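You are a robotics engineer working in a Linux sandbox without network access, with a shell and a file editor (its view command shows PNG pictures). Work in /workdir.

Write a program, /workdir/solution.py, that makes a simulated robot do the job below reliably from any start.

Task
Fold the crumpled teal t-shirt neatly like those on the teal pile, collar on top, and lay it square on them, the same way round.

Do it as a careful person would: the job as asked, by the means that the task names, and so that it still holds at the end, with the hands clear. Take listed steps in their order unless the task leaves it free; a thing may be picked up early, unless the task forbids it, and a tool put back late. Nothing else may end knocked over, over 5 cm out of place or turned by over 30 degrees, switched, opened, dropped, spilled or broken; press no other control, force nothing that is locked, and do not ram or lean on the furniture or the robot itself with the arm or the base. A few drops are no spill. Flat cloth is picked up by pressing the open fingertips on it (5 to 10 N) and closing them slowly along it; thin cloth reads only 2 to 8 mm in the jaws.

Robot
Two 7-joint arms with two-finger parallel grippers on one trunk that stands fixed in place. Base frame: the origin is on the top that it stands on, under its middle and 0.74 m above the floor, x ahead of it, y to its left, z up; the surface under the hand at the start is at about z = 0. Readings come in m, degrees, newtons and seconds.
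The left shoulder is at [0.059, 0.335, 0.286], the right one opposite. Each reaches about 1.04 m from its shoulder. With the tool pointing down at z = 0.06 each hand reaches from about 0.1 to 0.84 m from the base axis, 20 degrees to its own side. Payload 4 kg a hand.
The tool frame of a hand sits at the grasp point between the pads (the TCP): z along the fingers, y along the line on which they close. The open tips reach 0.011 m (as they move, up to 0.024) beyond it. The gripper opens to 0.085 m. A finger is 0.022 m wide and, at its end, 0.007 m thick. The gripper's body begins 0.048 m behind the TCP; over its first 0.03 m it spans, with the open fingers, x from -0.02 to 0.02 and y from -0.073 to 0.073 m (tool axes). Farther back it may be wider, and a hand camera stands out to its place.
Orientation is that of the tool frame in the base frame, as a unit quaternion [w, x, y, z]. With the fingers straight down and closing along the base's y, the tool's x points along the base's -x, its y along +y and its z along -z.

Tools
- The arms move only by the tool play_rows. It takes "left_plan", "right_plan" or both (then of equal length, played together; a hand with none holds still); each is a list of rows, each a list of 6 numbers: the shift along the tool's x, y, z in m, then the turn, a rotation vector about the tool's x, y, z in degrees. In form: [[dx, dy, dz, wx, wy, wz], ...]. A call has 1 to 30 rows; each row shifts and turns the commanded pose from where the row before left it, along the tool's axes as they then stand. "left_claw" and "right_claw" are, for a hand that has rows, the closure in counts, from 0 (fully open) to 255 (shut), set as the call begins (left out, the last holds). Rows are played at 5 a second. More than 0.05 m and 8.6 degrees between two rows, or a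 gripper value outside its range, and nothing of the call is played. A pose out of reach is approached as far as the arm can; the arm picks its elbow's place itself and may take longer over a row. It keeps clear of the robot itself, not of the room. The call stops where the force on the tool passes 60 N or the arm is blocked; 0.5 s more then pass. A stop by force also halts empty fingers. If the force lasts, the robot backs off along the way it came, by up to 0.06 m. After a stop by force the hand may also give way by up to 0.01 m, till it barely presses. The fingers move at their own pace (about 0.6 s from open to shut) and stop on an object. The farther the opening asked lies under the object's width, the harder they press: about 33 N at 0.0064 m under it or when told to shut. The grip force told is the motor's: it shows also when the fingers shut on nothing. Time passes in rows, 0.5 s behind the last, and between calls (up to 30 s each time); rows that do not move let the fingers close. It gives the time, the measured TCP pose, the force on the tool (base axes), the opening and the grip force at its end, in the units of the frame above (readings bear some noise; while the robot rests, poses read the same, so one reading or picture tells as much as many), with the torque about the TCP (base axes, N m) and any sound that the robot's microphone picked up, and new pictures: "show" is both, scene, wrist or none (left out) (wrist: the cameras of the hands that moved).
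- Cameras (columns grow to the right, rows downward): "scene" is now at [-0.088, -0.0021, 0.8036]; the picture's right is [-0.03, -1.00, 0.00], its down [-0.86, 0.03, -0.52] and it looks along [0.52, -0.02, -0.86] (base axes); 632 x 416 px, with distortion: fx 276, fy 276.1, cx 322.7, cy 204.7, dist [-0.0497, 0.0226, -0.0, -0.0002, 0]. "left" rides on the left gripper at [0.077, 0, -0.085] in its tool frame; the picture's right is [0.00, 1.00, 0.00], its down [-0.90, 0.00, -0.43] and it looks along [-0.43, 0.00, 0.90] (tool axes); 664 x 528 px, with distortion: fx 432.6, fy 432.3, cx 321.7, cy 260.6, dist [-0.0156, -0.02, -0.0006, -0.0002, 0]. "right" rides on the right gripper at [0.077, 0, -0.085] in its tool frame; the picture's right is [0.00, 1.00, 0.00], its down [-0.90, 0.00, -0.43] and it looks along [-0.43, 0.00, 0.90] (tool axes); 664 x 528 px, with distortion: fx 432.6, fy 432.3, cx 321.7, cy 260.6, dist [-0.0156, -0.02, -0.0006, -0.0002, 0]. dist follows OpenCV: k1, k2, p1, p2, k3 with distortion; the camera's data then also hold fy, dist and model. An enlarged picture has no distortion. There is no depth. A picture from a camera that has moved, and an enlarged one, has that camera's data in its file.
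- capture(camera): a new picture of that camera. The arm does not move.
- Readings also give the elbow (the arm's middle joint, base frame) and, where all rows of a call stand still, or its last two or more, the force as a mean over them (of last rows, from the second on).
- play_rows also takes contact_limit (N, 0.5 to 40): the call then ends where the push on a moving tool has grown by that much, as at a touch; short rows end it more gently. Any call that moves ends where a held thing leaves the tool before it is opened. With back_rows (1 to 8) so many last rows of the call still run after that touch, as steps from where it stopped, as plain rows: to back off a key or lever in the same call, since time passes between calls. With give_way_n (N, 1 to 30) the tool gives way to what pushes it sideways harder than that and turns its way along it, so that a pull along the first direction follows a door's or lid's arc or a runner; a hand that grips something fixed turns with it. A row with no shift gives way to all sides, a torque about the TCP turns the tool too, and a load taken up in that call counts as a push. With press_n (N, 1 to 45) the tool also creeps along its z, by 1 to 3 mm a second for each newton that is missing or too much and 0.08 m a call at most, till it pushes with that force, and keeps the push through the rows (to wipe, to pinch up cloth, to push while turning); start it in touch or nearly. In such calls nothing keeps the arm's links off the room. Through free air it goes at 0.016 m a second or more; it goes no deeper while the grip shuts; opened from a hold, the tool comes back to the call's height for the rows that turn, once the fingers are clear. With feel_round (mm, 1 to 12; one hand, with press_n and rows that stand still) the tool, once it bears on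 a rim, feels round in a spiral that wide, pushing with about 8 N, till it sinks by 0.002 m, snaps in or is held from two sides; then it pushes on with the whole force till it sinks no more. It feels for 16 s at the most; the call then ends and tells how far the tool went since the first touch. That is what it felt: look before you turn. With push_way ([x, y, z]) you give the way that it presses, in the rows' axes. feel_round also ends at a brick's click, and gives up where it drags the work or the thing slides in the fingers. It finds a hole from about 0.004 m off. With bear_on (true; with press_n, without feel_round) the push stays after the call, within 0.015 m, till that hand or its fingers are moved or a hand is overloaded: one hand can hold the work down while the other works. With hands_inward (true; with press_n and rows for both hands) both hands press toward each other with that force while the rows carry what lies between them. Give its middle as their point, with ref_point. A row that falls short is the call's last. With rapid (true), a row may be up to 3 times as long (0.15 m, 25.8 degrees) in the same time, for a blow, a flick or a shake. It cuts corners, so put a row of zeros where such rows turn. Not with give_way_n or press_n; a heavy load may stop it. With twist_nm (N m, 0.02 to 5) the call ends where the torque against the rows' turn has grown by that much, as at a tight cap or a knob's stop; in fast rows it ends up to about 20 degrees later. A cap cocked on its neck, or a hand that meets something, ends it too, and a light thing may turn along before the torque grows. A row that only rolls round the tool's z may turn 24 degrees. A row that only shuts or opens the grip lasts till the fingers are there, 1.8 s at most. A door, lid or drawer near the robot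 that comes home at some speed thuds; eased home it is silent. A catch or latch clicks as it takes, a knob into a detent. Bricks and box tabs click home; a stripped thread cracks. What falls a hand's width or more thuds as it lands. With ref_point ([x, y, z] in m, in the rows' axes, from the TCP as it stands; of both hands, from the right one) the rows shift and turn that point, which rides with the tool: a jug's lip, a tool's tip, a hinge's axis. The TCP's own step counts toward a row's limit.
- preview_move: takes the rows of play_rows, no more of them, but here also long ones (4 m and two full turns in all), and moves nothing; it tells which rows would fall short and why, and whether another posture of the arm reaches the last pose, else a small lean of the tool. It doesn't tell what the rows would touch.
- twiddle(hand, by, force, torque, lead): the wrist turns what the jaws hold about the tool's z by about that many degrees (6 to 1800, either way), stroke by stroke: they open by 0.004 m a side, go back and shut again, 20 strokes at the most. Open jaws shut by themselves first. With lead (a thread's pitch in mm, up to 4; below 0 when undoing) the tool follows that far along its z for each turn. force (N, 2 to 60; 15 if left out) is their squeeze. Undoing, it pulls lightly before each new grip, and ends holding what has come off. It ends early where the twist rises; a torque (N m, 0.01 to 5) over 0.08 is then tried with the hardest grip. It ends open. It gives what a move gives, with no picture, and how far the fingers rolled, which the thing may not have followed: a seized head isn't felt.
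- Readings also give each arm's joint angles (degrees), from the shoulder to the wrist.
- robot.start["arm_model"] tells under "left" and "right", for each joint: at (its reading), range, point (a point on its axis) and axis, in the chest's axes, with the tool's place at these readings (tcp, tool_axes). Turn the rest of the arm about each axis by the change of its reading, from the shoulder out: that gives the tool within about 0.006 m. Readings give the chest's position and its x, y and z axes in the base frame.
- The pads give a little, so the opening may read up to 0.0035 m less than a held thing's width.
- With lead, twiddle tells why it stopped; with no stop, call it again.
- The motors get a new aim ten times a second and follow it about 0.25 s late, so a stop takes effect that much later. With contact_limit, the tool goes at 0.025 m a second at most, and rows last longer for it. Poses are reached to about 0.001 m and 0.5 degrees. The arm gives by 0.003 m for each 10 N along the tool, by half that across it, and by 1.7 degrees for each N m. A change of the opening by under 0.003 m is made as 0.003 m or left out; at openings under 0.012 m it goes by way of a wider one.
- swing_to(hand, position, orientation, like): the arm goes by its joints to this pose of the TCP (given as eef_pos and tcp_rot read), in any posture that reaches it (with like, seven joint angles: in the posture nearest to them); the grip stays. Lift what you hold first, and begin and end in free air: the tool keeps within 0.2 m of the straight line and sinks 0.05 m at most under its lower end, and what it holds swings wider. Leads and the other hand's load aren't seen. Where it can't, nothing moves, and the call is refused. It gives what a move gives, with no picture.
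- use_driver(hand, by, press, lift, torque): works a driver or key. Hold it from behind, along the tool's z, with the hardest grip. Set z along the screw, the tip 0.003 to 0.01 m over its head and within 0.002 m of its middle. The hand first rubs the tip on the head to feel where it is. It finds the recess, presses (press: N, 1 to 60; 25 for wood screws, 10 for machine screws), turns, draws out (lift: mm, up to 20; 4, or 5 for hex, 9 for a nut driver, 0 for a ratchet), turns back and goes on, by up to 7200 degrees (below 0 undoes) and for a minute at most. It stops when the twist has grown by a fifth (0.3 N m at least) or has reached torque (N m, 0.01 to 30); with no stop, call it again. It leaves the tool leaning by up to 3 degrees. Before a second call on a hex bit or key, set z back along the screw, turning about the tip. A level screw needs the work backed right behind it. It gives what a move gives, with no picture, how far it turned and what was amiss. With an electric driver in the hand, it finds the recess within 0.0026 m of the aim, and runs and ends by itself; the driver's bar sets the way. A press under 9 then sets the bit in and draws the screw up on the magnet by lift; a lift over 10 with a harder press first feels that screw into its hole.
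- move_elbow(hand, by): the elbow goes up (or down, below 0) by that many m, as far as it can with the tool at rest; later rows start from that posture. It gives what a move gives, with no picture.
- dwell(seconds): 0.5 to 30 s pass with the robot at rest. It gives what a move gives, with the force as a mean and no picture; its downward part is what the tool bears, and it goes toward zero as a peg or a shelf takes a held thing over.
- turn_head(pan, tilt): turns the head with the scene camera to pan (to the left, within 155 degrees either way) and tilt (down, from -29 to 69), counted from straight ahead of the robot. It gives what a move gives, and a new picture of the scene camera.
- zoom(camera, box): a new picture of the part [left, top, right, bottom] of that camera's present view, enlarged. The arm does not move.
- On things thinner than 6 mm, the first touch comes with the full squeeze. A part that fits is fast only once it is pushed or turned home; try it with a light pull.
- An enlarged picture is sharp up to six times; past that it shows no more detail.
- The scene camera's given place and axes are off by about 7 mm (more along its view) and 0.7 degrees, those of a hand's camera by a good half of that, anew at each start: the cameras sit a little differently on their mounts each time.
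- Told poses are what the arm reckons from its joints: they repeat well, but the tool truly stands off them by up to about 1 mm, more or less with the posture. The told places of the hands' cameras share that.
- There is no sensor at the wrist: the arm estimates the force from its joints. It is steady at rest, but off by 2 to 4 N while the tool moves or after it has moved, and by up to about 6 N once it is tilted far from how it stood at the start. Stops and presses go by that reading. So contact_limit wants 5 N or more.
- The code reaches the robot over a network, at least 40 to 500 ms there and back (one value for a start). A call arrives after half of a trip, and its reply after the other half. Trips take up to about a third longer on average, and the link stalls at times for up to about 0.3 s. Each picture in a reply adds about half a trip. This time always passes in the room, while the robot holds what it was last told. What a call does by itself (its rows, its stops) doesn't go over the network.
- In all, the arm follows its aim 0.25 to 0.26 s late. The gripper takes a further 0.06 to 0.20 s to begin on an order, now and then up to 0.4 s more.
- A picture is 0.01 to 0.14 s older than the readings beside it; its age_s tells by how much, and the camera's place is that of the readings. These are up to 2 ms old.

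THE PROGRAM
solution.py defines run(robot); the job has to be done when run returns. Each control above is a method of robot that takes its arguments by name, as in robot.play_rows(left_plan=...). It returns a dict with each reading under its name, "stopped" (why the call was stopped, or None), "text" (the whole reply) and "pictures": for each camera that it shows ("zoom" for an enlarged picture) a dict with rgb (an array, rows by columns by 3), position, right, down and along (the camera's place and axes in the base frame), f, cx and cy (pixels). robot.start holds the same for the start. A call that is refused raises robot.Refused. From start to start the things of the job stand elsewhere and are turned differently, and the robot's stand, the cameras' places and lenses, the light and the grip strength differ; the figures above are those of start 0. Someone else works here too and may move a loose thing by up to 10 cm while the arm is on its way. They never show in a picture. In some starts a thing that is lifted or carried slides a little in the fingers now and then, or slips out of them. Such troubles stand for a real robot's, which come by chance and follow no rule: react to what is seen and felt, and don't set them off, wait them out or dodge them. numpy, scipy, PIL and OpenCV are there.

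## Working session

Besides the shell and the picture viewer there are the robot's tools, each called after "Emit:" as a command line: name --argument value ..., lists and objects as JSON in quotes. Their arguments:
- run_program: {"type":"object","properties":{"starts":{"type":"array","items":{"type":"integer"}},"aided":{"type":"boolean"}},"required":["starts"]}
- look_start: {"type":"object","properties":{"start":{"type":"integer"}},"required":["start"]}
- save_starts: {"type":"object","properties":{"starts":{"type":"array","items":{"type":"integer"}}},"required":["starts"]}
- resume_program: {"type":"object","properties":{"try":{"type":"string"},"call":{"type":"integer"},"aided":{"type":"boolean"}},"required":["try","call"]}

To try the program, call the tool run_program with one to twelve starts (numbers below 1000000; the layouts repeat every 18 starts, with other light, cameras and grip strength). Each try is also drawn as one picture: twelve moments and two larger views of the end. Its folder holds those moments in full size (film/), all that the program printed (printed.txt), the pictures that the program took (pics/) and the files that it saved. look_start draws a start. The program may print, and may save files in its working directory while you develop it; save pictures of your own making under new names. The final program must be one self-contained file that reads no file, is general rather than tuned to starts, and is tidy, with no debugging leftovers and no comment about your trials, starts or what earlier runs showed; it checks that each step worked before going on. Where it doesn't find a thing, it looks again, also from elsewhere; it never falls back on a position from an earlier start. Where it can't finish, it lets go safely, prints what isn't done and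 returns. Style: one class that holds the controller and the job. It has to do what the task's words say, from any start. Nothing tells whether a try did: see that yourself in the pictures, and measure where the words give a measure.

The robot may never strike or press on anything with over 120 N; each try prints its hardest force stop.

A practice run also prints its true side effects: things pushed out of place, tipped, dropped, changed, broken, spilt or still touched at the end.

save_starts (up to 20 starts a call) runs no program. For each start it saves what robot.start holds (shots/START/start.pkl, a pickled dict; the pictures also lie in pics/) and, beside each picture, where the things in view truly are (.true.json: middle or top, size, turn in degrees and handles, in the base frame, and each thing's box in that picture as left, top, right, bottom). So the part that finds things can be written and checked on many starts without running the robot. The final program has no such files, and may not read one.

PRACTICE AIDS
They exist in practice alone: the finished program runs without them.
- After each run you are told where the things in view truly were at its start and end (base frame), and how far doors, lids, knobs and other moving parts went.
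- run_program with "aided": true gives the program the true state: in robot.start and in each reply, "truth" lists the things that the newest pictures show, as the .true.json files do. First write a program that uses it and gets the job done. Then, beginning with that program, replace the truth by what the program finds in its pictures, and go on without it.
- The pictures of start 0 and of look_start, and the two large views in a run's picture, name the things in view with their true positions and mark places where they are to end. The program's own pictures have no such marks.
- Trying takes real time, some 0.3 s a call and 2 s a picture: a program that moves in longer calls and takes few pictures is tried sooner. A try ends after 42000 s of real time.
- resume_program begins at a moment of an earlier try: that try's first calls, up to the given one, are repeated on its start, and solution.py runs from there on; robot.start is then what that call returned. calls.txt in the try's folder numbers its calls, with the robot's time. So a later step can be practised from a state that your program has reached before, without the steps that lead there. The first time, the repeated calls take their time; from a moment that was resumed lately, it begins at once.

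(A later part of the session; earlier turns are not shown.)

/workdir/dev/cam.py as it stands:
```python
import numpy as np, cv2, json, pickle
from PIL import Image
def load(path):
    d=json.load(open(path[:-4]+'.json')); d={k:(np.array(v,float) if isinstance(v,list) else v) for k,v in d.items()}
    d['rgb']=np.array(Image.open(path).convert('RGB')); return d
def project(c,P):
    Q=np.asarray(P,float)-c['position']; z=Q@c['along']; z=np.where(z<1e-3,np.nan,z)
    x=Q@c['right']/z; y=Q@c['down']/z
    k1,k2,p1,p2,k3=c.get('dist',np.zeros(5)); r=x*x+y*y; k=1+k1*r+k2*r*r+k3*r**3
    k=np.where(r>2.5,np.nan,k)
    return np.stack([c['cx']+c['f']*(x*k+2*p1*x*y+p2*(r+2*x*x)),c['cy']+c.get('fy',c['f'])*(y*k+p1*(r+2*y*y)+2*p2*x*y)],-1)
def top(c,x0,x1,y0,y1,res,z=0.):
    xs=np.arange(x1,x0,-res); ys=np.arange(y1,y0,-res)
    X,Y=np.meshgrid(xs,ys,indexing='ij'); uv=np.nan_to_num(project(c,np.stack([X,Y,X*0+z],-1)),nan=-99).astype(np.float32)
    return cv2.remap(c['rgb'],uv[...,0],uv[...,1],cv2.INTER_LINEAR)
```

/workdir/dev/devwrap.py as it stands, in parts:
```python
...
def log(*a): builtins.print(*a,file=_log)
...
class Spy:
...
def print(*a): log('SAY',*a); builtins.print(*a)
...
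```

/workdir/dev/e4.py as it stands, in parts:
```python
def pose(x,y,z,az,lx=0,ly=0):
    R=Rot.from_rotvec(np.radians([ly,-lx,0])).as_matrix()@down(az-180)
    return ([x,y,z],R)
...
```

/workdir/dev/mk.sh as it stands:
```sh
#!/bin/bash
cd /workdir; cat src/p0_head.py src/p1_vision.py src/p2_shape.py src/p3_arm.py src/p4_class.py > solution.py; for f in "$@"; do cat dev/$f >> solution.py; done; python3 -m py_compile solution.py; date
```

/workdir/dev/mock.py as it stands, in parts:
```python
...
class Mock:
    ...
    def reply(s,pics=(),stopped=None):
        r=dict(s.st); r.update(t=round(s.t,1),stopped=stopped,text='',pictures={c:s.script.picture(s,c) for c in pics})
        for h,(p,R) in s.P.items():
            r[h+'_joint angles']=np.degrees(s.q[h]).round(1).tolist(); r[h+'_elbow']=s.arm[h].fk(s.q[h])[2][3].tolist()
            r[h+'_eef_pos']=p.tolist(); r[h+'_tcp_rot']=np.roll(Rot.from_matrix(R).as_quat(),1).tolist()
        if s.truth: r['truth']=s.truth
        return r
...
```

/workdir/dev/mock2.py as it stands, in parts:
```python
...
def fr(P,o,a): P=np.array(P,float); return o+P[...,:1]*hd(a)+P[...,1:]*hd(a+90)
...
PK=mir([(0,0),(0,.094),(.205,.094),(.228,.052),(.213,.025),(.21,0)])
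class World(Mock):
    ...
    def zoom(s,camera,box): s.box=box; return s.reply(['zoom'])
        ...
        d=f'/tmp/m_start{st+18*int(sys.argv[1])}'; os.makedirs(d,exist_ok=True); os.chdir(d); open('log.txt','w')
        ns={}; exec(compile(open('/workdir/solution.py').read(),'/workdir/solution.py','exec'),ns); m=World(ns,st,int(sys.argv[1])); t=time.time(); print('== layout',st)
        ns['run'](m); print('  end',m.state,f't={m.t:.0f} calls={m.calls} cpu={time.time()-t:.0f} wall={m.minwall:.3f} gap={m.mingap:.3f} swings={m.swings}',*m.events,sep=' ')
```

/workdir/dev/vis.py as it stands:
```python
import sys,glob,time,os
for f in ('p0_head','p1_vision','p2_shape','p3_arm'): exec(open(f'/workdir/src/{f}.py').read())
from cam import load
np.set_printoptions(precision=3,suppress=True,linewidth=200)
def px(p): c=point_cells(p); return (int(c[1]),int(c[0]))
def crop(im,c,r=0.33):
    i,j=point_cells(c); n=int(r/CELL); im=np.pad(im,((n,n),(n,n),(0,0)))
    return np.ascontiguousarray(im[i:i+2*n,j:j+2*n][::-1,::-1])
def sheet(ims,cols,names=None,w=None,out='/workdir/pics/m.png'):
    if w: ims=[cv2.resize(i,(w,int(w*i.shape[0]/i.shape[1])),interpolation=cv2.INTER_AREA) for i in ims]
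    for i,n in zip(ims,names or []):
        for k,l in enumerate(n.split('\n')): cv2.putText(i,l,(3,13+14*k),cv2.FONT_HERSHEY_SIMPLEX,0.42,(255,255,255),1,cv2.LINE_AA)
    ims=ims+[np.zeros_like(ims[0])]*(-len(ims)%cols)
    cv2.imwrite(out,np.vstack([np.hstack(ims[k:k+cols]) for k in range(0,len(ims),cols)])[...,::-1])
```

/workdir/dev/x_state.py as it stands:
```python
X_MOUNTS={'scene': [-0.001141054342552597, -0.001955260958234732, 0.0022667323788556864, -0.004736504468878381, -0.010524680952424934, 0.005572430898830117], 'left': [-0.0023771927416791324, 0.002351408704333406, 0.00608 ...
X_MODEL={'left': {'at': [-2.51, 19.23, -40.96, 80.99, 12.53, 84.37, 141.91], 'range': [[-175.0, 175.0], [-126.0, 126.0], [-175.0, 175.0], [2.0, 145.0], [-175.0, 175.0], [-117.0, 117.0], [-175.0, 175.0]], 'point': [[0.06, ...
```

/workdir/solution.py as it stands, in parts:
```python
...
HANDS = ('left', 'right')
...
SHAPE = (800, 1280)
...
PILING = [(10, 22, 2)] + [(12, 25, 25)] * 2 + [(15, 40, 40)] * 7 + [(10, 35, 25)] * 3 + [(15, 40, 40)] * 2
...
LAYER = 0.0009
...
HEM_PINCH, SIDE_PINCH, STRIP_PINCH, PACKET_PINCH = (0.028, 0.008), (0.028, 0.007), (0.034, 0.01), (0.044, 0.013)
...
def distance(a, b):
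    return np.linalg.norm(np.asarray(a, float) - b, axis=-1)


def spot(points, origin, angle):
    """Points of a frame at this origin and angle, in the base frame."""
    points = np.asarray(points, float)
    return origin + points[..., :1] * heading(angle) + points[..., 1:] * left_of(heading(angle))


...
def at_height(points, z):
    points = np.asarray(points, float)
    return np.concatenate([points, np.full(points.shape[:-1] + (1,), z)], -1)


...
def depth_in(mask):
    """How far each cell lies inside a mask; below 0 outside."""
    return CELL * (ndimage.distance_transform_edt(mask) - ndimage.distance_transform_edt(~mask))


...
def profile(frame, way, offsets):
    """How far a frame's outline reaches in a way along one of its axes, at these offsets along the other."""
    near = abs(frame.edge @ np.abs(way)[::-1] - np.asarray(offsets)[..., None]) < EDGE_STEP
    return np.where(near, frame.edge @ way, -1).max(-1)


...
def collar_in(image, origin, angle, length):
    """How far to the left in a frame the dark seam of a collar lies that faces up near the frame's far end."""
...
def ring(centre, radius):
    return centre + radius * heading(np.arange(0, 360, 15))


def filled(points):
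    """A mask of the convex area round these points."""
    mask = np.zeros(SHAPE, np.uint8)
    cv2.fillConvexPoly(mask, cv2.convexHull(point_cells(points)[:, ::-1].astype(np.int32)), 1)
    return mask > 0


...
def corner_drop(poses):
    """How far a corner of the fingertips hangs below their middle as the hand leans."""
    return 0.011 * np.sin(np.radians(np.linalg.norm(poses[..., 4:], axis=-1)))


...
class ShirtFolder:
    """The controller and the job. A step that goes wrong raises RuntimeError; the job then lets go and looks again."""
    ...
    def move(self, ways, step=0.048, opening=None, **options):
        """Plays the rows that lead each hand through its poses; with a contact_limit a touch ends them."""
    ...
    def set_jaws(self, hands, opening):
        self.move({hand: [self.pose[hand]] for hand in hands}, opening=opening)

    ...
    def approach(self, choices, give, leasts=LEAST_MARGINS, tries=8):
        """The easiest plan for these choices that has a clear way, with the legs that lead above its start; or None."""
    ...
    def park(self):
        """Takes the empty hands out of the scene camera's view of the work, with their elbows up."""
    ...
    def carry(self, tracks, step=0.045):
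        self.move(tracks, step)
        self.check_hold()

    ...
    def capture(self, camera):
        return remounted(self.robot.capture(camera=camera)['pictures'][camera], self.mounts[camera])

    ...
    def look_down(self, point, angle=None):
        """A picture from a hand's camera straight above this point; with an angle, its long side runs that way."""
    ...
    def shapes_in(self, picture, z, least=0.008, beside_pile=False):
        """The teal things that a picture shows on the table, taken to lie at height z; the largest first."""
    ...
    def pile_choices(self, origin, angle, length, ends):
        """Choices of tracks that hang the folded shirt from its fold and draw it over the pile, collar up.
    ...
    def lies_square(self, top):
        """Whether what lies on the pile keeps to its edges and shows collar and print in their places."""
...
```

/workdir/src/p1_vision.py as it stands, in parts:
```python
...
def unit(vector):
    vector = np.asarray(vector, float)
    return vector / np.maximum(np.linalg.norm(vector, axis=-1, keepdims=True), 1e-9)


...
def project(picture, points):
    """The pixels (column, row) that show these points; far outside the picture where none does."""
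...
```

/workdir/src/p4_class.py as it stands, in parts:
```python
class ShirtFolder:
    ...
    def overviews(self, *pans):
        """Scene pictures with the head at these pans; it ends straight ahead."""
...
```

```bash
cd /workdir/dev; cat > x_lib.py <<'EOF'
def resumed(robot):
    R=Spy(robot); R.max_t=520; R.max_wall=2400; R.max_calls=150
    R.start=dict(robot.start); R.start['arm_model']=X_MODEL
    s=ShirtFolder(R); s.mounts={k:np.array(v) for k,v in X_MOUNTS.items()}
    s.table=np.ones(SHAPE); s.hub=np.array([.33,-.05]); s.expected=np.array([.321,-.113])
    s.scene=R.capture(camera='scene')['pictures']['scene']
    p=SimpleNamespace(**{k:np.array(v) for k,v in {'centre': [0.284, 0.392], 'length': 0.222, 'width': 0.181, 'angle': 181.181, 'top': 0.035, 'mark': [0.344, 0.393], 'origin': [0.395, 0.394], 'printed': 0.001}.items()})
    p.corners=spot(np.array([[1,1],[1,-1],[-1,-1],[-1,1]])*[p.length/2,p.width/2],p.centre,p.angle); s.pile=p
    s.space.pile,s.space.top=-depth_in(filled(p.corners)),p.top+.004
    log('poses',s.pose)
    return R,s
N=[0]
def snap(s,name,hands=HANDS,scene=None):
    out={}
    for h in hands: out[h]=s.capture(h)
    if scene is not None: out['scene']=s.zoom(scene)
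    N[0]+=1; pickle.dump((out,dict(s.pose)),open(f'snap_{N[0]:02d}_{name}.pkl','wb'))
def top_look(s,name):
    pic=s.look_down(s.pile.centre); N[0]+=1; pickle.dump(({'top':pic},s.pile),open(f'snap_{N[0]:02d}_{name}.pkl','wb'))
    top=min(s.shapes_in(pic,s.pile.top+.014),key=lambda q:distance(q.centre,s.pile.centre))
    c=collar_in(top.image,s.pile.origin,s.pile.angle,s.pile.length); e=spot(top.edge-s.pile.origin,0,-s.pile.angle); fr=SimpleNamespace(edge=e,length=e[:,0].max())
    print(name,'square',s.lies_square(top),'collar',round(c,3),'left',profile(fr,(0,1),[.03,.17]),'right',profile(fr,(0,-1),[.03,.17]),'along',e[:,0].min().round(3),e[:,0].max().round(3),'mark',spot(top.marks.mean(0)-s.pile.mark,0,-s.pile.angle))
    return c
def round_hands(s,depth):
    m=(s.pose['left'][:3]+s.pose['right'][:3])/2
    return [m+[x,y,z] for x in(-.11,.11) for y in(-.11,.11) for z in (.02,-depth)]
def round_pile(s): return at_height(ring(s.pile.centre,.17),.05)
EOF
cat > x0.py <<'EOF'
def run(robot):
    R,s=resumed(robot)
    origin,angle,length=np.array([.322,-.011]),-93.1,.210
    plan=s.approach(s.pile_choices(origin,angle,length,[0.001,0.001]),PILING,tries=24)
    for leg in plan.legs: s.move(leg,opening=PACKET_PINCH[0])
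    ways={}
    for hand,track in plan.tracks.items():
        low=-0.0043+0.7*LAYER*8+corner_drop(track[0]); ways[hand]=[np.r_[track[0,:2],low+above,track[0,3:]] for above in (0.025,0.006,0)]
    s.move(ways); s.holding|=set(ways); snap(s,'down',scene=at_height(ring([.32,-.1],.16),0))
    s.set_jaws(ways,0); snap(s,'shut',scene=at_height(ring([.32,-.1],.16),0))
    s.carry({h:t[1:4] for h,t in plan.tracks.items()},0.035); snap(s,'lifted',scene=round_hands(s,.24))
    s.carry({h:t[4:8] for h,t in plan.tracks.items()},0.03); snap(s,'hang',scene=round_hands(s,.24))
    T={h:t[8:]+np.outer(corner_drop(t[8:]),[0,0,1,0,0,0]) for h,t in plan.tracks.items()}
    s.carry({h:t[:-2] for h,t in T.items()},0.025); snap(s,'laid',scene=round_pile(s))
    s.set_jaws(T,0.022); s.holding.clear(); snap(s,'open',scene=round_pile(s))
    s.move({h:t[-2:] for h,t in T.items()},0.02); snap(s,'wiped',scene=round_pile(s))
    s.park(); top_look(s,'end'); s.park()
    pickle.dump(s.overviews(-30,30,0),open('over.pkl','wb'))
EOF
./mk.sh devwrap.py x_state.py x_lib.py x0.py
cat > xt.py <<'EOF'
"""dry run of an experiment in the mock"""
import os,numpy as np
from mock2 import *
os.makedirs('/tmp/x_start637',exist_ok=True); os.chdir('/tmp/x_start637'); open('log.txt','w')
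ns={}; exec(compile(open('/workdir/solution.py').read(),'/workdir/solution.py','exec'),ns); m=World(ns,7,0)
s=ns['ShirtFolder'](m); s.park(); m.state='packet'; m.fa=-93.1; m.polys=[fr(PK*[.95,.9],np.array([.322,-.011]),-93.1)]
m.err={k:np.array(v) for k,v in ns['X_MOUNTS'].items()}; m.start={**m.start,**{k:v for k,v in s.reply.items() if k!='pictures'}}
ns['run'](m); print(m.events,m.t)
EOF
python3 xt.py; cut -c1-260 /tmp/x_start637/log.txt | grep -v 'capture\|zoom' | head -30
```

```text
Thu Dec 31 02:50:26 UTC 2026
end square True collar -0.0 left [0.095 0.095] right [0.096 0.096] along 0.002 0.236 mark [ 0.014 -0.   ]
[('put', [-0.008, -0.001], 0, 'cloth', 0.025, ([-3, -4, 0], [91, -15, -6]), ([-3, 22, -1], [91, -15, 20]))] 44.40000000000001
poses {'left': array([   0.37,    0.35,    0.33, -100.  ,    0.  ,    0.  ]), 'right': array([  0.37,  -0.35,   0.33, 100.  ,   0.  ,   0.  ])}
2 t=12.4 w=1 n=21  l: [ 0.385 -0.028  0.07 ] [-3. -4.  0.] F[0. 0. 0.] o=0.04392352941176471 e[0.24 0.14 0.61] j[ 48  39   4  93  -6  51 -38] r: [ 0.257 -0.022  0.07 ] [-3. 22. -1.] F[0. 0. 0.] o=0.04392352941176471 e[ 0.12 -0.15  0.66] j[  74   27   -4  128  
3 t=13.7 w=1 n=3  l: [ 0.385 -0.028  0.002] [-3. -4.  0.] F[0. 0. 0.] o=0.04392352941176471 e[0.27 0.11 0.58] j[ 48  46   3  95  -7  42 -37] r: [ 0.257 -0.022  0.005] [-3. 22. -1.] F[0. 0. 0.] o=0.04392352941176471 e[ 0.1  -0.08  0.62] j[  82   37    6  130   
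7 t=14.6 w=1 n=1  l: [ 0.385 -0.028  0.002] [-3. -4.  0.] F[0. 0. 0.] o=0.007 e[0.27 0.11 0.58] j[ 48  46   3  95  -7  42 -37] r: [ 0.257 -0.022  0.005] [-3. 22. -1.] F[0. 0. 0.] o=0.007 e[ 0.1  -0.08  0.62] j[  82   37    6  130   65   20 -143]
11 t=17.3 w=1 n=10  l: [ 0.377 -0.174  0.277] [ -3. -10.  -5.] F[0. 0. 0.] o=0.007 e[0.24 0.1  0.59] j[ 52  44   2  44 -13  95 -48] r: [ 0.249 -0.167  0.277] [ -3.  15. -17.] F[0. 0. 0.] o=0.007 e[ 0.06 -0.34  0.71] j[ 62  -2  -6 114  21  78 -77]
15 t=23.0 w=2 n=25  l: [0.147 0.453 0.277] [ 91.  -3. -24.] F[0. 0. 0.] o=0.007 e[-0.    0.35  0.7 ] j[  8 -10  69 116  -1  89 -32] r: [0.149 0.325 0.277] [ 91. -39.  23.] F[0. 0. 0.] o=0.007 e[ 0.28 -0.1   0.56] j[ 48  50 -34  55 -20  72  27]
19 t=27.5 w=2 n=19  l: [0.364 0.457 0.054] [ 91. -15.  -6.] F[0. 0. 0.] o=0.007 e[0.33 0.32 0.61] j[  3  39  38 111 -25  56 -42] r: [0.366 0.329 0.056] [ 91. -15.  20.] F[0. 0. 0.] o=0.007 e[ 0.32 -0.05  0.46] j[ 47  66 -22  47  -5  61  38]
23 t=28.4 w=2 n=1  l: [0.364 0.457 0.054] [ 91. -15.  -6.] F[0. 0. 0.] o=0.02212941176470588 e[0.33 0.32 0.61] j[  3  39  38 111 -25  56 -42] r: [0.366 0.329 0.056] [ 91. -15.  20.] F[0. 0. 0.] o=0.02212941176470588 e[ 0.32 -0.05  0.46] j[ 47  66 -22  47  -5  
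27 t=30.7 w=2 n=8  l: [0.409 0.458 0.147] [91. -8. -6.] F[0. 0. 0.] o=0.02212941176470588 e[0.27 0.32 0.65] j[  6  29  41 104 -21  66 -47] r: [0.411 0.33  0.149] [91. -8. 21.] F[0. 0. 0.] o=0.02212941176470588 e[ 0.31 -0.06  0.49] j[ 49  60 -19  38  -2  70  36
31 t=35.2 w=2 n=19  l: [0.37 0.35 0.33] [91. -0. -0.] F[0. 0. 0.] o=0.02212941176470588 e[0.06 0.34 0.71] j[ 35  -1  39  99   1  82 -88] r: [ 0.37 -0.35  0.33] [91.  0. -0.] F[0. 0. 0.] o=0.02212941176470588 e[ 0.06 -0.34  0.71] j[-17   0 -13  98   0  82  95]
32 swing_to {'hand': 'left', 'position': [0.37, 0.35, 0.35400000000000004], 'orientation': [-0.0, 0.6997817949517611, 0.7143566612372922, 0.0], 'like': [-4, 0, 0, 98, 0, 82, -91.18100000000007]}
33 t=39.3 w=3 n=7  l: [0.314 0.363 0.343] [135. -12.  12.] F[0. 0. 0.] o=0.0855 e[0.07 0.33 0.71] j[   2    2   -4   96   11   95 -142]
SAY end square True collar -0.0 left [0.095 0.095] right [0.096 0.096] along 0.002 0.236 mark [ 0.014 -0.   ]
35 t=41.4 w=3 n=7  l: [0.37 0.35 0.33] [100.  -0.  -0.] F[0. 0. 0.] o=0.0855 e[0.06 0.34 0.71] j[ -4   0   0  98   0  82 -96]
36 turn_head {'pan': -30, 'tilt': 62}
38 turn_head {'pan': 30, 'tilt': 62}
40 turn_head {'pan': 0, 'tilt': 62}
```

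```bash
cd /workdir/dev; cat mall.sh; sed -i "s#exec(compile(open('/workdir/solution.py').read(),'/workdir/solution.py','exec'),ns); m=World(ns,st,int#exec(compile(open('/tmp/devsol.py').read(),'/tmp/devsol.py','exec'),ns); m=World(ns,st,int#" mock2.py; grep -c devsol mock2.py; cat > mkm.sh <<'EOF'
#!/bin/bash
cd /workdir; cat src/p0_head.py src/p1_vision.py src/p2_shape.py src/p3_arm.py src/p4_class.py dev/devwrap.py dev/${1:-e13.py} > /tmp/devsol.py; python3 -m py_compile /tmp/devsol.py
EOF
chmod +x mkm.sh; ./mkm.sh; (nohup ./mall.sh 1 > /tmp/mall1.txt 2>&1 &)
```

```text
#!/bin/bash
k=$1; shift; L=${@:-0 1 2 3 4 5 6 7 8 9 10 11 12 13 14 15 16 17}
echo $L | tr ' ' '\n' | OMP_NUM_THREADS=1 OPENBLAS_NUM_THREADS=1 xargs -P2 -I{} sh -c "timeout 400 python3 mock2.py $k {} > /tmp/o{}.txt 2>&1"
for l in $L; do grep -v 'The shirt lies' /tmp/o$l.txt | sed -e "s/('line'.*('flat'/ flat/" -e "s/('half'.*('put'/ put/" | tail -6 | cut -c1-260; echo "   notclear $(grep -c 'not clear' /tmp/m_start$((l+18*k))/log.txt)"; done
1
```

Emit:
resume_program --try "013_start637" --call 115

```text
start 637: the program ran to its end; ended at 351 s after 44 calls; force stops 0; side effects: none; picture: runs/014_start637/film.png
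truly, at the start (base frame, m): teal t-shirt middle [0.246, 0.003, 0.026], its own corners (two of the hem, then the upper outer ends) [[0.228, 0.009, 0.001], [0.264, -0.047, 0.001], [0.287, -0.083, 0.005], [0.177, 0.074, 0.001]], the middle of its top edge [0.251, -0.112, 0.001], 24% lying open; folded teal t-shirt middle [0.282, 0.393, 0.031], turned 91.0 degrees; folded teal t-shirt middle [0.284, 0.39, 0.01], turned 89.0 degrees
truly, at the end (base frame, m): teal t-shirt middle [0.283, 0.398, 0.056], its own corners (two of the hem, then the upper outer ends) [[0.179, 0.343, 0.05], [0.19, 0.468, 0.054], [0.239, 0.419, 0.053], [0.256, 0.37, 0.05]], the middle of its top edge [0.176, 0.419, 0.043], 27% lying open; folded teal t-shirt middle [0.282, 0.393, 0.031], turned 91.0 degrees; folded teal t-shirt middle [0.284, 0.39, 0.01], turned 89.0 degrees
end square False collar -0.033 left [0.083 0.093] right [0.085 0.104] along -0.003 0.235 mark [ 0.012 -0.   ]
```

```bash
cd /workdir/dev; cat /tmp/mall1.txt | cut -c1-200; ls ../runs/014_start637; cut -c1-260 ../runs/014_start637/log.txt | grep -v 'capture\|zoom'; cat > xs.py <<'EOF'
import sys,glob,pickle
from vis import *
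d=f'/workdir/runs/{sys.argv[1]}_start637'; which=sys.argv[2]; ims=[];names=[]
for f in sorted(glob.glob(d+'/snap_*.pkl')):
    P,pose=pickle.load(open(f,'rb'))
    for k,p in P.items():
        if k in which.split(','):
            im=p['rgb']
            if k in HANDS: im=im[:,100:560]
            c=np.zeros((460,460,3),np.uint8); s=460/max(im.shape[:2]); im=cv2.resize(im,None,fx=s,fy=s,interpolation=cv2.INTER_CUBIC); c[:im.shape[0],:im.shape[1]]=im[:460,:460]
            ims.append(c); names.append(f.split('snap_')[1][:-4]+' '+k)
sheet(ims,4,names)
EOF
python3 xs.py 014 scene,top
```

```text
== layout 0
survey out tip cuff hem side side hem pile pile OK 221.5
  end done t=221 calls=85 cpu=94 wall=0.124 gap=0.016 swings=8  flat, [0.22, -0.21], 60)  put, [-0.001, -0.0], 0, 'cloth', 0.067, ([-25, 11, -5], [-89, -15, 0]), ([-25, -12, 6], [-89, -8, 26]))
   notclear 133
== layout 1
survey out tip cuff hem side side hem pile pile OK 218.5
  end done t=218 calls=86 cpu=91 wall=0.142 gap=0.020 swings=9  flat, [0.23, -0.21], 60)  put, [-0.001, 0.0], 0, 'cloth', 0.064, ([-32, 8, -5], [-89, -15, -12]), ([-32, -14, 9], [-89, -13, 14]))
   notclear 97
== layout 2
survey out tip cuff hem side side hem pile pile OK 230.1
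  end done t=230 calls=85 cpu=86 wall=0.185 gap=0.014 swings=8  flat, [0.29, 0.15], -90)  put, [-0.003, -0.001], -3, 'cloth', 0.022, ([-2, -4, 0], [89, -15, 0]), ([-2, 19, -1], [89, -13, 37]))
   notclear 85
== layout 3
survey out tip cuff hem side side hem pile pile OK 237.3
  end done t=237 calls=86 cpu=100 wall=0.164 gap=0.007 swings=9  flat, [0.36, 0.08], -105)  put, [-0.0, -0.0], 0, 'cloth', 0.013, ([-15, -6, 2], [91, -17, -6]), ([-18, 16, -5], [91, -14, 17]))
   notclear 46
   far swing left [0.537 0.046 0.143]
   far swing right [ 0.313 -0.341  0.143]
   far swing left [ 0.057 -0.561  0.174]
   far swing right [ 0.031 -0.714  0.178]
survey out tip cuff hem side side hem pile pile OK 229.8
  end done t=230 calls=85 cpu=165 wall=0.031 gap=0.006 swings=11  flat, [0.29, 0.2], -75)  put, [0.007, 0.002], -5, 'cloth', 0.151, ([15, 21, 6], [-94, -21, -43]), ([15, -3, -1], [-94, 15, 1]))
   notclear 87
== layout 5
survey out tip cuff hem side side hem pile pile OK 233.3
  end done t=233 calls=86 cpu=92 wall=0.145 gap=0.013 swings=9  flat, [0.41, 0.04], -105)  put, [-0.001, -0.0], 0, 'cloth', 0.062, ([-17, -9, 3], [91, -15, -9]), ([-17, 13, -4], [91, -15, 15]))
   notclear 26
== layout 6
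survey out tip cuff hem side side hem pile pile OK 222.0
  end done t=222 calls=85 cpu=127 wall=0.030 gap=0.006 swings=9  flat, [0.31, -0.16], 90)  put, [-0.003, -0.001], -2, 'cloth', 0.049, ([0, 4, 0], [-91, -15, 0]), ([0, -21, 0], [-91, -5, 37]))
   notclear 70
== layout 7
survey out tip cuff hem side side hem pile pile OK 234.1
  end done t=234 calls=88 cpu=139 wall=0.159 gap=0.004 swings=11  flat, [0.36, 0.11], -105)  put, [-0.001, 0.0], 0, 'cloth', 0.016, ([-15, -6, 2], [91, -14, -5]), ([-15, 18, -5], [91, -15, 20]))
   notclear 119
== layout 8
survey out tip cuff hem side side hem pile pile OK 228.1
  end done t=228 calls=85 cpu=129 wall=0.151 gap=0.013 swings=8  flat, [0.36, 0.13], -105)  put, [-0.001, 0.0], 0, 'cloth', 0.016, ([-12, -6, 1], [91, -14, -6]), ([-12, 18, -4], [91, -14, 17]))
   notclear 121
== layout 9
survey out tip cuff hem side side hem pile pile OK 222.7
  end done t=223 calls=85 cpu=145 wall=0.101 gap=0.021 swings=8  flat, [0.22, -0.21], 60)  put, [-0.001, -0.0], 0, 'cloth', 0.065, ([-34, 10, -7], [-89, -15, -12]), ([-34, -12, 8], [-89, -13, 14]))
   notclear 105
== layout 10
survey out tip cuff hem side side hem pile pile OK 229.4
  end done t=229 calls=87 cpu=184 wall=0.146 gap=0.014 swings=11  flat, [0.2, -0.21], 60)  put, [-0.0, 0.0], 0, 'cloth', 0.016, ([-33, 5, -3], [-89, -14, -7]), ([-33, -15, 10], [-89, -15, 17]))
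   notclear 119
== layout 11
survey out tip cuff hem side side hem pile pile OK 222.7
  end done t=223 calls=86 cpu=158 wall=0.141 gap=0.019 swings=9  flat, [0.23, -0.21], 60)  put, [-0.001, 0.0], 0, 'cloth', 0.067, ([-33, 10, -7], [-89, -17, 0]), ([-33, -11, 7], [-89, -8, 26]))
   notclear 112
== layout 12
survey out tip cuff hem side side hem pile pile OK 231.4
  end done t=231 calls=86 cpu=153 wall=0.143 gap=0.005 swings=10  flat, [0.36, 0.11], -105)  put, [-0.001, 0.0], 0, 'cloth', 0.015, ([-13, -12, 3], [91, -15, 0]), ([-13, 13, -3], [91, -16, 26]))
   notclear 91
== layout 13
   WARN call 32 {'left wall': (-0.002, [0.22, 0.35, 0.12, -101.42, -9.42, -1.16], [0.61, 0.13, 0.12, 55.43, 5.88, 3.24])}
   far swing left [0.222 0.352 0.144]
   far swing right [0.604 0.127 0.144]
survey out tip cuff hem side side hem pile pile OK 227.3
  end done t=227 calls=86 cpu=167 wall=0.008 gap=0.023 swings=11  flat, [0.2, 0.23], -45)  put, [-0.001, 0.0], 0, 'cloth', 0.257, ([47, -6, -7], [46, -14, 5]), ([47, 11, 12], [46, -2, 26]))
   notclear 302
== layout 14
survey out tip cuff hem side side hem pile pile OK 241.2
  end done t=241 calls=89 cpu=156 wall=0.164 gap=0.015 swings=11  flat, [0.2, -0.21], 60)  put, [-0.002, -0.0], 0, 'cloth', 0.016, ([-28, 8, -4], [-89, -15, -6]), ([-28, -13, 7], [-89, -15, 20]))
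   notclear 115
== layout 15
survey out tip cuff hem side side hem pile pile OK 231.1
  end done t=231 calls=87 cpu=141 wall=0.129 gap=0.007 swings=10  flat, [0.24, -0.1], -60)  put, [-0.001, 0.0], 0, 'cloth', 0.096, ([29, -10, -6], [91, -15, 0]), ([-151, -10, -5], [-89, -15, 0]))
   notclear 108
== layout 16
survey out tip cuff hem side side hem pile pile OK 233.2
  end done t=233 calls=86 cpu=156 wall=0.150 gap=0.005 swings=10  flat, [0.36, 0.11], -105)  put, [-0.001, 0.0], 0, 'cloth', 0.015, ([-18, -6, 2], [91, -14, -6]), ([-18, 17, -6], [91, -14, 17]))
   notclear 112
== layout 17
   WARN call 24 {'left trunk': (-0.001, [0.12, 0.17, 0.03, -123.09, 11.47, 17.59], [0.2, -0.24, 0.03, 10.39, -20.66, -3.79])}
   far swing left [ 0.057 -0.465  0.17 ]
   far swing right [ 0.031 -0.614  0.177]
survey out tip cuff hem side side hem pile pile OK 232.1
  end done t=232 calls=85 cpu=225 wall=0.031 gap=0.009 swings=8  flat, [0.29, 0.2], -75)  put, [0.003, 0.001], -2, 'cloth', 0.15, ([15, 22, 6], [-91, -26, -25]), ([15, 0, 0], [-91, 15, 0]))
   notclear 103
calls.txt
film
film.png
log.txt
over.pkl
pics
printed.txt
snap_01_down.pkl
snap_02_shut.pkl
snap_03_lifted.pkl
snap_04_hang.pkl
snap_05_laid.pkl
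snap_06_open.pkl
snap_07_wiped.pkl
snap_08_end.pkl
solution.py
poses {'left': array([  0.37 ,   0.349,   0.33 , -99.817,  -0.06 ,   0.249]), 'right': array([  0.37 ,  -0.35 ,   0.33 , -20.394,   0.359,   0.052])}
2 t=303.2 w=12 n=14  l: [ 0.387 -0.027  0.07 ] [-3. -4.  0.] F[-2.  0.  0.] o=0.0437 e[0.26 0.15 0.61] j[ 44  39  -2  92  -2  51 -42] r: [ 0.255 -0.022  0.07 ] [-3. 22. -1.] F[-1. -0.  0.] o=0.0445 e[ 0.13 -0.15  0.66] j[  71   27   -8  128   52   33 -127]
3 t=304.4 w=29 n=3  l: [ 0.386 -0.029  0.005] [-3. -4. -0.] F[-0. -1.  6.] o=0.044 e[0.28 0.13 0.58] j[ 44  46  -2  95  -2  42 -41] r: [ 0.255 -0.022  0.006] [-3. 22. -1.] F[-0.  1.  6.] o=0.0445 e[ 0.11 -0.08  0.62] j[  79   37    2  130   67   22 -145]
7 t=307.0 w=116 n=1  l: [ 0.388 -0.029  0.007] [-3. -4. -0.] F[ 1. -2. 10.] o=0.0067 e[0.28 0.13 0.58] j[ 44  45  -2  95  -2  42 -41] r: [ 0.255 -0.022  0.007] [-3. 22. -1.] F[-0.  1.  6.] o=0.0073 e[ 0.11 -0.08  0.62] j[  79   37    2  130   67   22 -144]
11 t=311.1 w=299 n=10  l: [ 0.378 -0.174  0.278] [ -3. -10.  -6.] F[ 1. -0. -0.] o=0.0064 e[0.25 0.11 0.59] j[ 50  44  -4  44  -8  94 -50] r: [ 0.249 -0.168  0.277] [ -3.  15. -17.] F[-1.  2. -0.] o=0.0067 e[ 0.06 -0.34  0.71] j[ 59  -2  -9 114  21  78 -77]
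15 t=317.4 w=472 n=25  l: [0.146 0.452 0.277] [ 91.  -3. -24.] F[-1. -1. -0.] o=0.0059 e[0.02 0.34 0.7 ] j[ -2  -7  62 116  -3  89 -28] r: [0.146 0.324 0.277] [ 92. -39.  22.] F[0. 1. 1.] o=0.0056 e[ 0.29 -0.1   0.55] j[ 47  51 -38  55 -16  72  25]
19 t=322.3 w=632 n=19  l: [0.363 0.458 0.055] [ 91. -15.  -7.] F[-2.  0.  2.] o=0.0064 e[0.32 0.34 0.62] j[ -1  38  32 111 -21  55 -46] r: [0.363 0.33  0.056] [ 91. -15.  20.] F[-0.  1.  2.] o=0.0059 e[ 0.33 -0.06  0.46] j[ 46  66 -25  47  -1  60  37]
23 t=324.1 w=705 n=1  l: [0.364 0.458 0.054] [ 91. -15.  -7.] F[0. 1. 0.] o=0.0224 e[0.32 0.34 0.62] j[ -1  38  32 111 -21  55 -46] r: [0.363 0.33  0.056] [ 91. -15.  20.] F[0. 0. 1.] o=0.0221 e[ 0.33 -0.06  0.46] j[ 46  66 -25  48  -1  60  37]
27 t=326.9 w=766 n=8  l: [0.408 0.458 0.147] [91. -8. -6.] F[ 0. -1. -0.] o=0.0224 e[0.26 0.33 0.66] j[  1  28  35 103 -18  65 -51] r: [0.407 0.331 0.149] [92. -8. 21.] F[0. 1. 0.] o=0.0221 e[ 0.31 -0.06  0.49] j[ 48  61 -22  39   2  69  34]
31 t=332.6 w=785 n=19  l: [0.37 0.35 0.33] [91. -0.  0.] F[ 1. -1. -1.] o=0.0224 e[0.06 0.34 0.71] j[ 26  -1  29  99   0  82 -88] r: [ 0.37  -0.349  0.329] [91. -0. -0.] F[2. 2. 1.] o=0.0221 e[ 0.06 -0.34  0.71] j[-22   1 -18  97   0  82  95]
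32 swing_to {'hand': 'left', 'position': [0.37, 0.35, 0.35400000000000004], 'orientation': [-0.0, 0.6997817949517611, 0.7143566612372922, 0.0], 'like': [-4, 0, 0, 98, 0, 82, -91.18100000000007]}
33 swing_to {'hand': 'right', 'position': [0.37, -0.35, 0.35400000000000004], 'orientation': [-0.0, 0.6997817949517611, 0.7143566612372922, 0.0], 'like': [-4, 0, 0, 98, 0, 82, 91.18100000000007]}
34 t=339.3 w=802 n=7  l: [0.314 0.363 0.343] [135. -12.  12.] F[-2. -0.  0.] o=0.0851 e[0.07 0.33 0.71] j[  29    1   24   97   10   95 -141]
SAY end square False collar -0.033 left [0.083 0.093] right [0.085 0.104] along -0.003 0.235 mark [ 0.012 -0.   ]
36 t=342.0 w=810 n=7  l: [0.371 0.35  0.33 ] [100.   0.  -0.] F[-0.  1. -2.] o=0.0851 e[0.06 0.34 0.71] j[ 24  -1  28  99   0  82 -96]
37 swing_to {'hand': 'left', 'position': [0.37, 0.35, 0.35400000000000004], 'orientation': [-0.0, 0.6427876096865394, 0.766044443118978, 0.0], 'like': [-4, 0, 0, 98, 0, 82, -100.0]}
38 swing_to {'hand': 'right', 'position': [0.37, -0.35, 0.35400000000000004], 'orientation': [-0.0, 0.7010806289087532, 0.7130820091468492, 0.0], 'like': [-4, 0, 0, 98, 0, 82, 90.97246513253307]}
39 turn_head {'pan': -30, 'tilt': 62}
41 turn_head {'pan': 30, 'tilt': 62}
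43 turn_head {'pan': 0, 'tilt': 62}
```

View /workdir/pics/m.png

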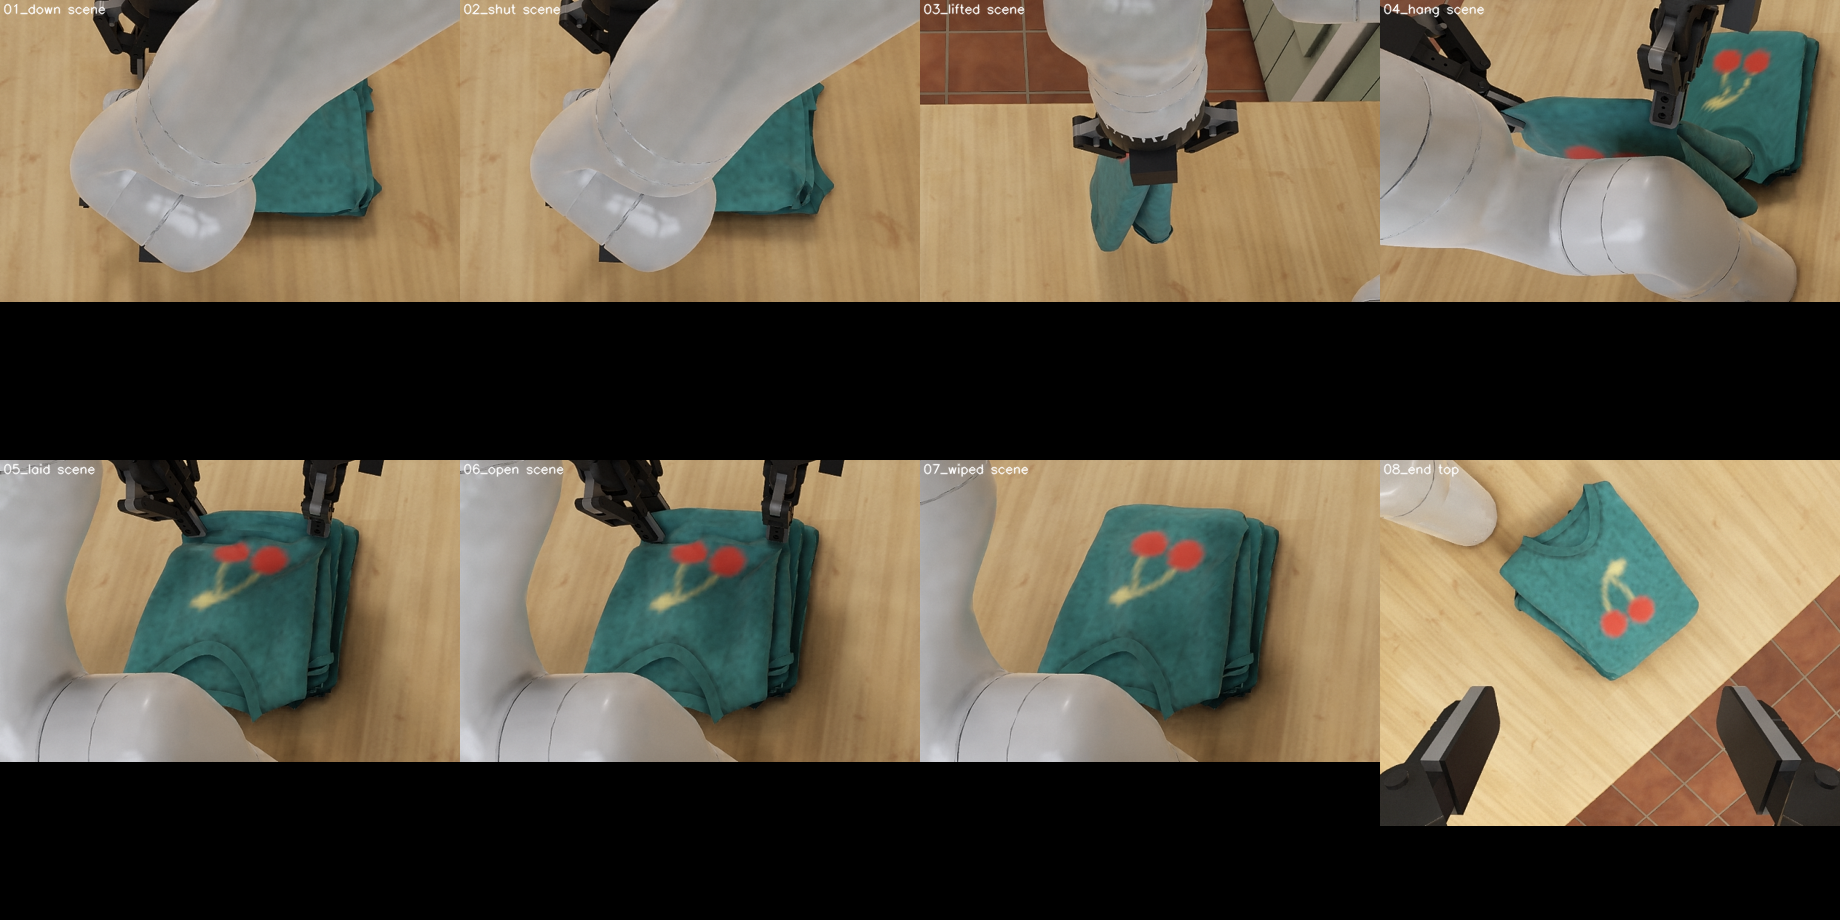

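```bash
cd /workdir/dev; python3 xs.py 014 left,right
```

```text
(no output)
```

View /workdir/pics/m.png

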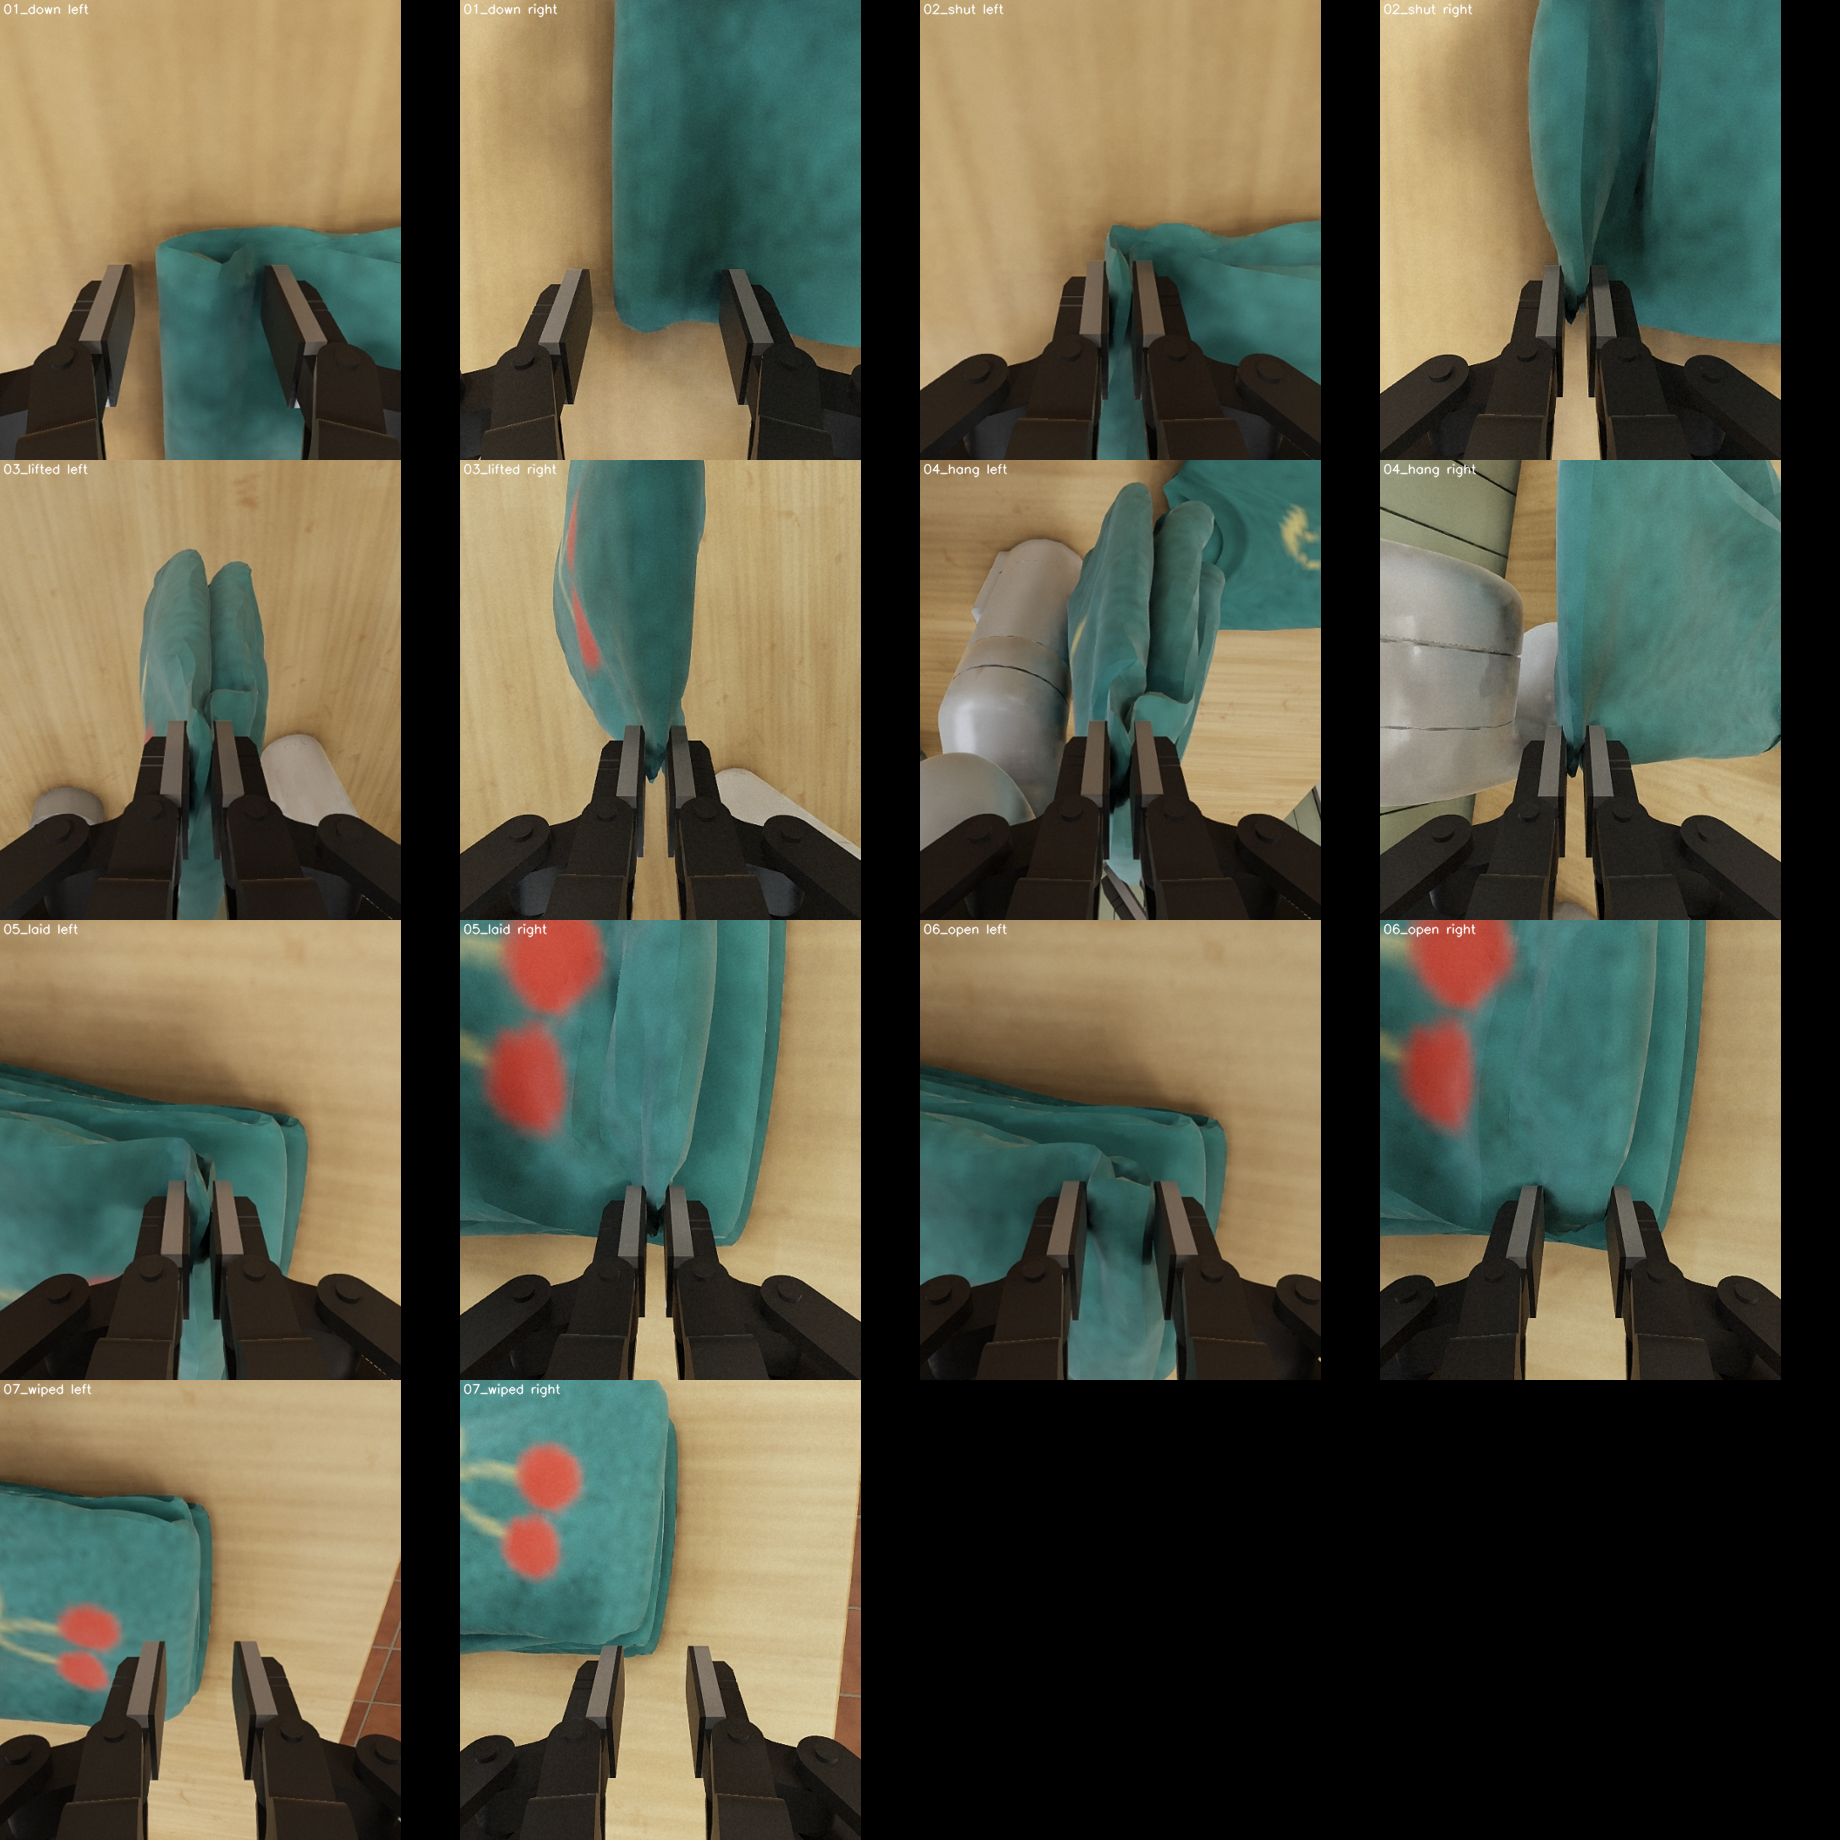

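```bash
cd /workdir/dev; cat > xh.py <<'EOF'
import sys,glob,pickle
from vis import *
d=f'/workdir/runs/{sys.argv[1]}_start637'; ims=[]; names=[]
for f in sorted(glob.glob(d+'/snap_*.pkl')):
    if not('lifted' in f or 'hang' in f): continue
    P,pose=pickle.load(open(f,'rb')); L,R=pose['left'][:3],pose['right'][:3]; m=(L+R)/2; u=unit(L-R); n=np.cross(u,[0,0,1])
    for k,p in P.items():
        im=p['rgb'].copy(); z=1.0
        for off,col in((0.025,(255,255,0)),(-0.025,(255,0,255))):
            for side in(1,-1):
                line=np.array([m+side*.083*u+[0,0,-t]+n*off*min(t/.06,1) for t in np.linspace(0,.19,20)]); q=project(p,line)
                cv2.polylines(im,[np.rint(q*8).astype(np.int32)],False,col,1,cv2.LINE_AA,3)
                for dd in(-.02,-.01,.01,.02):
                    e=project(p,line[-1]+side*dd*u); cv2.circle(im,tuple(np.rint(e).astype(int)),1,col,-1)
        c=np.zeros((528,664,3),np.uint8); c[:im.shape[0],:im.shape[1]]=im[:528,:664]; ims.append(c); names.append(f.split('snap_')[1][:-4]+' '+k)
sheet(ims,3,names)
EOF
python3 xh.py 014
```

```text
(no output)
```

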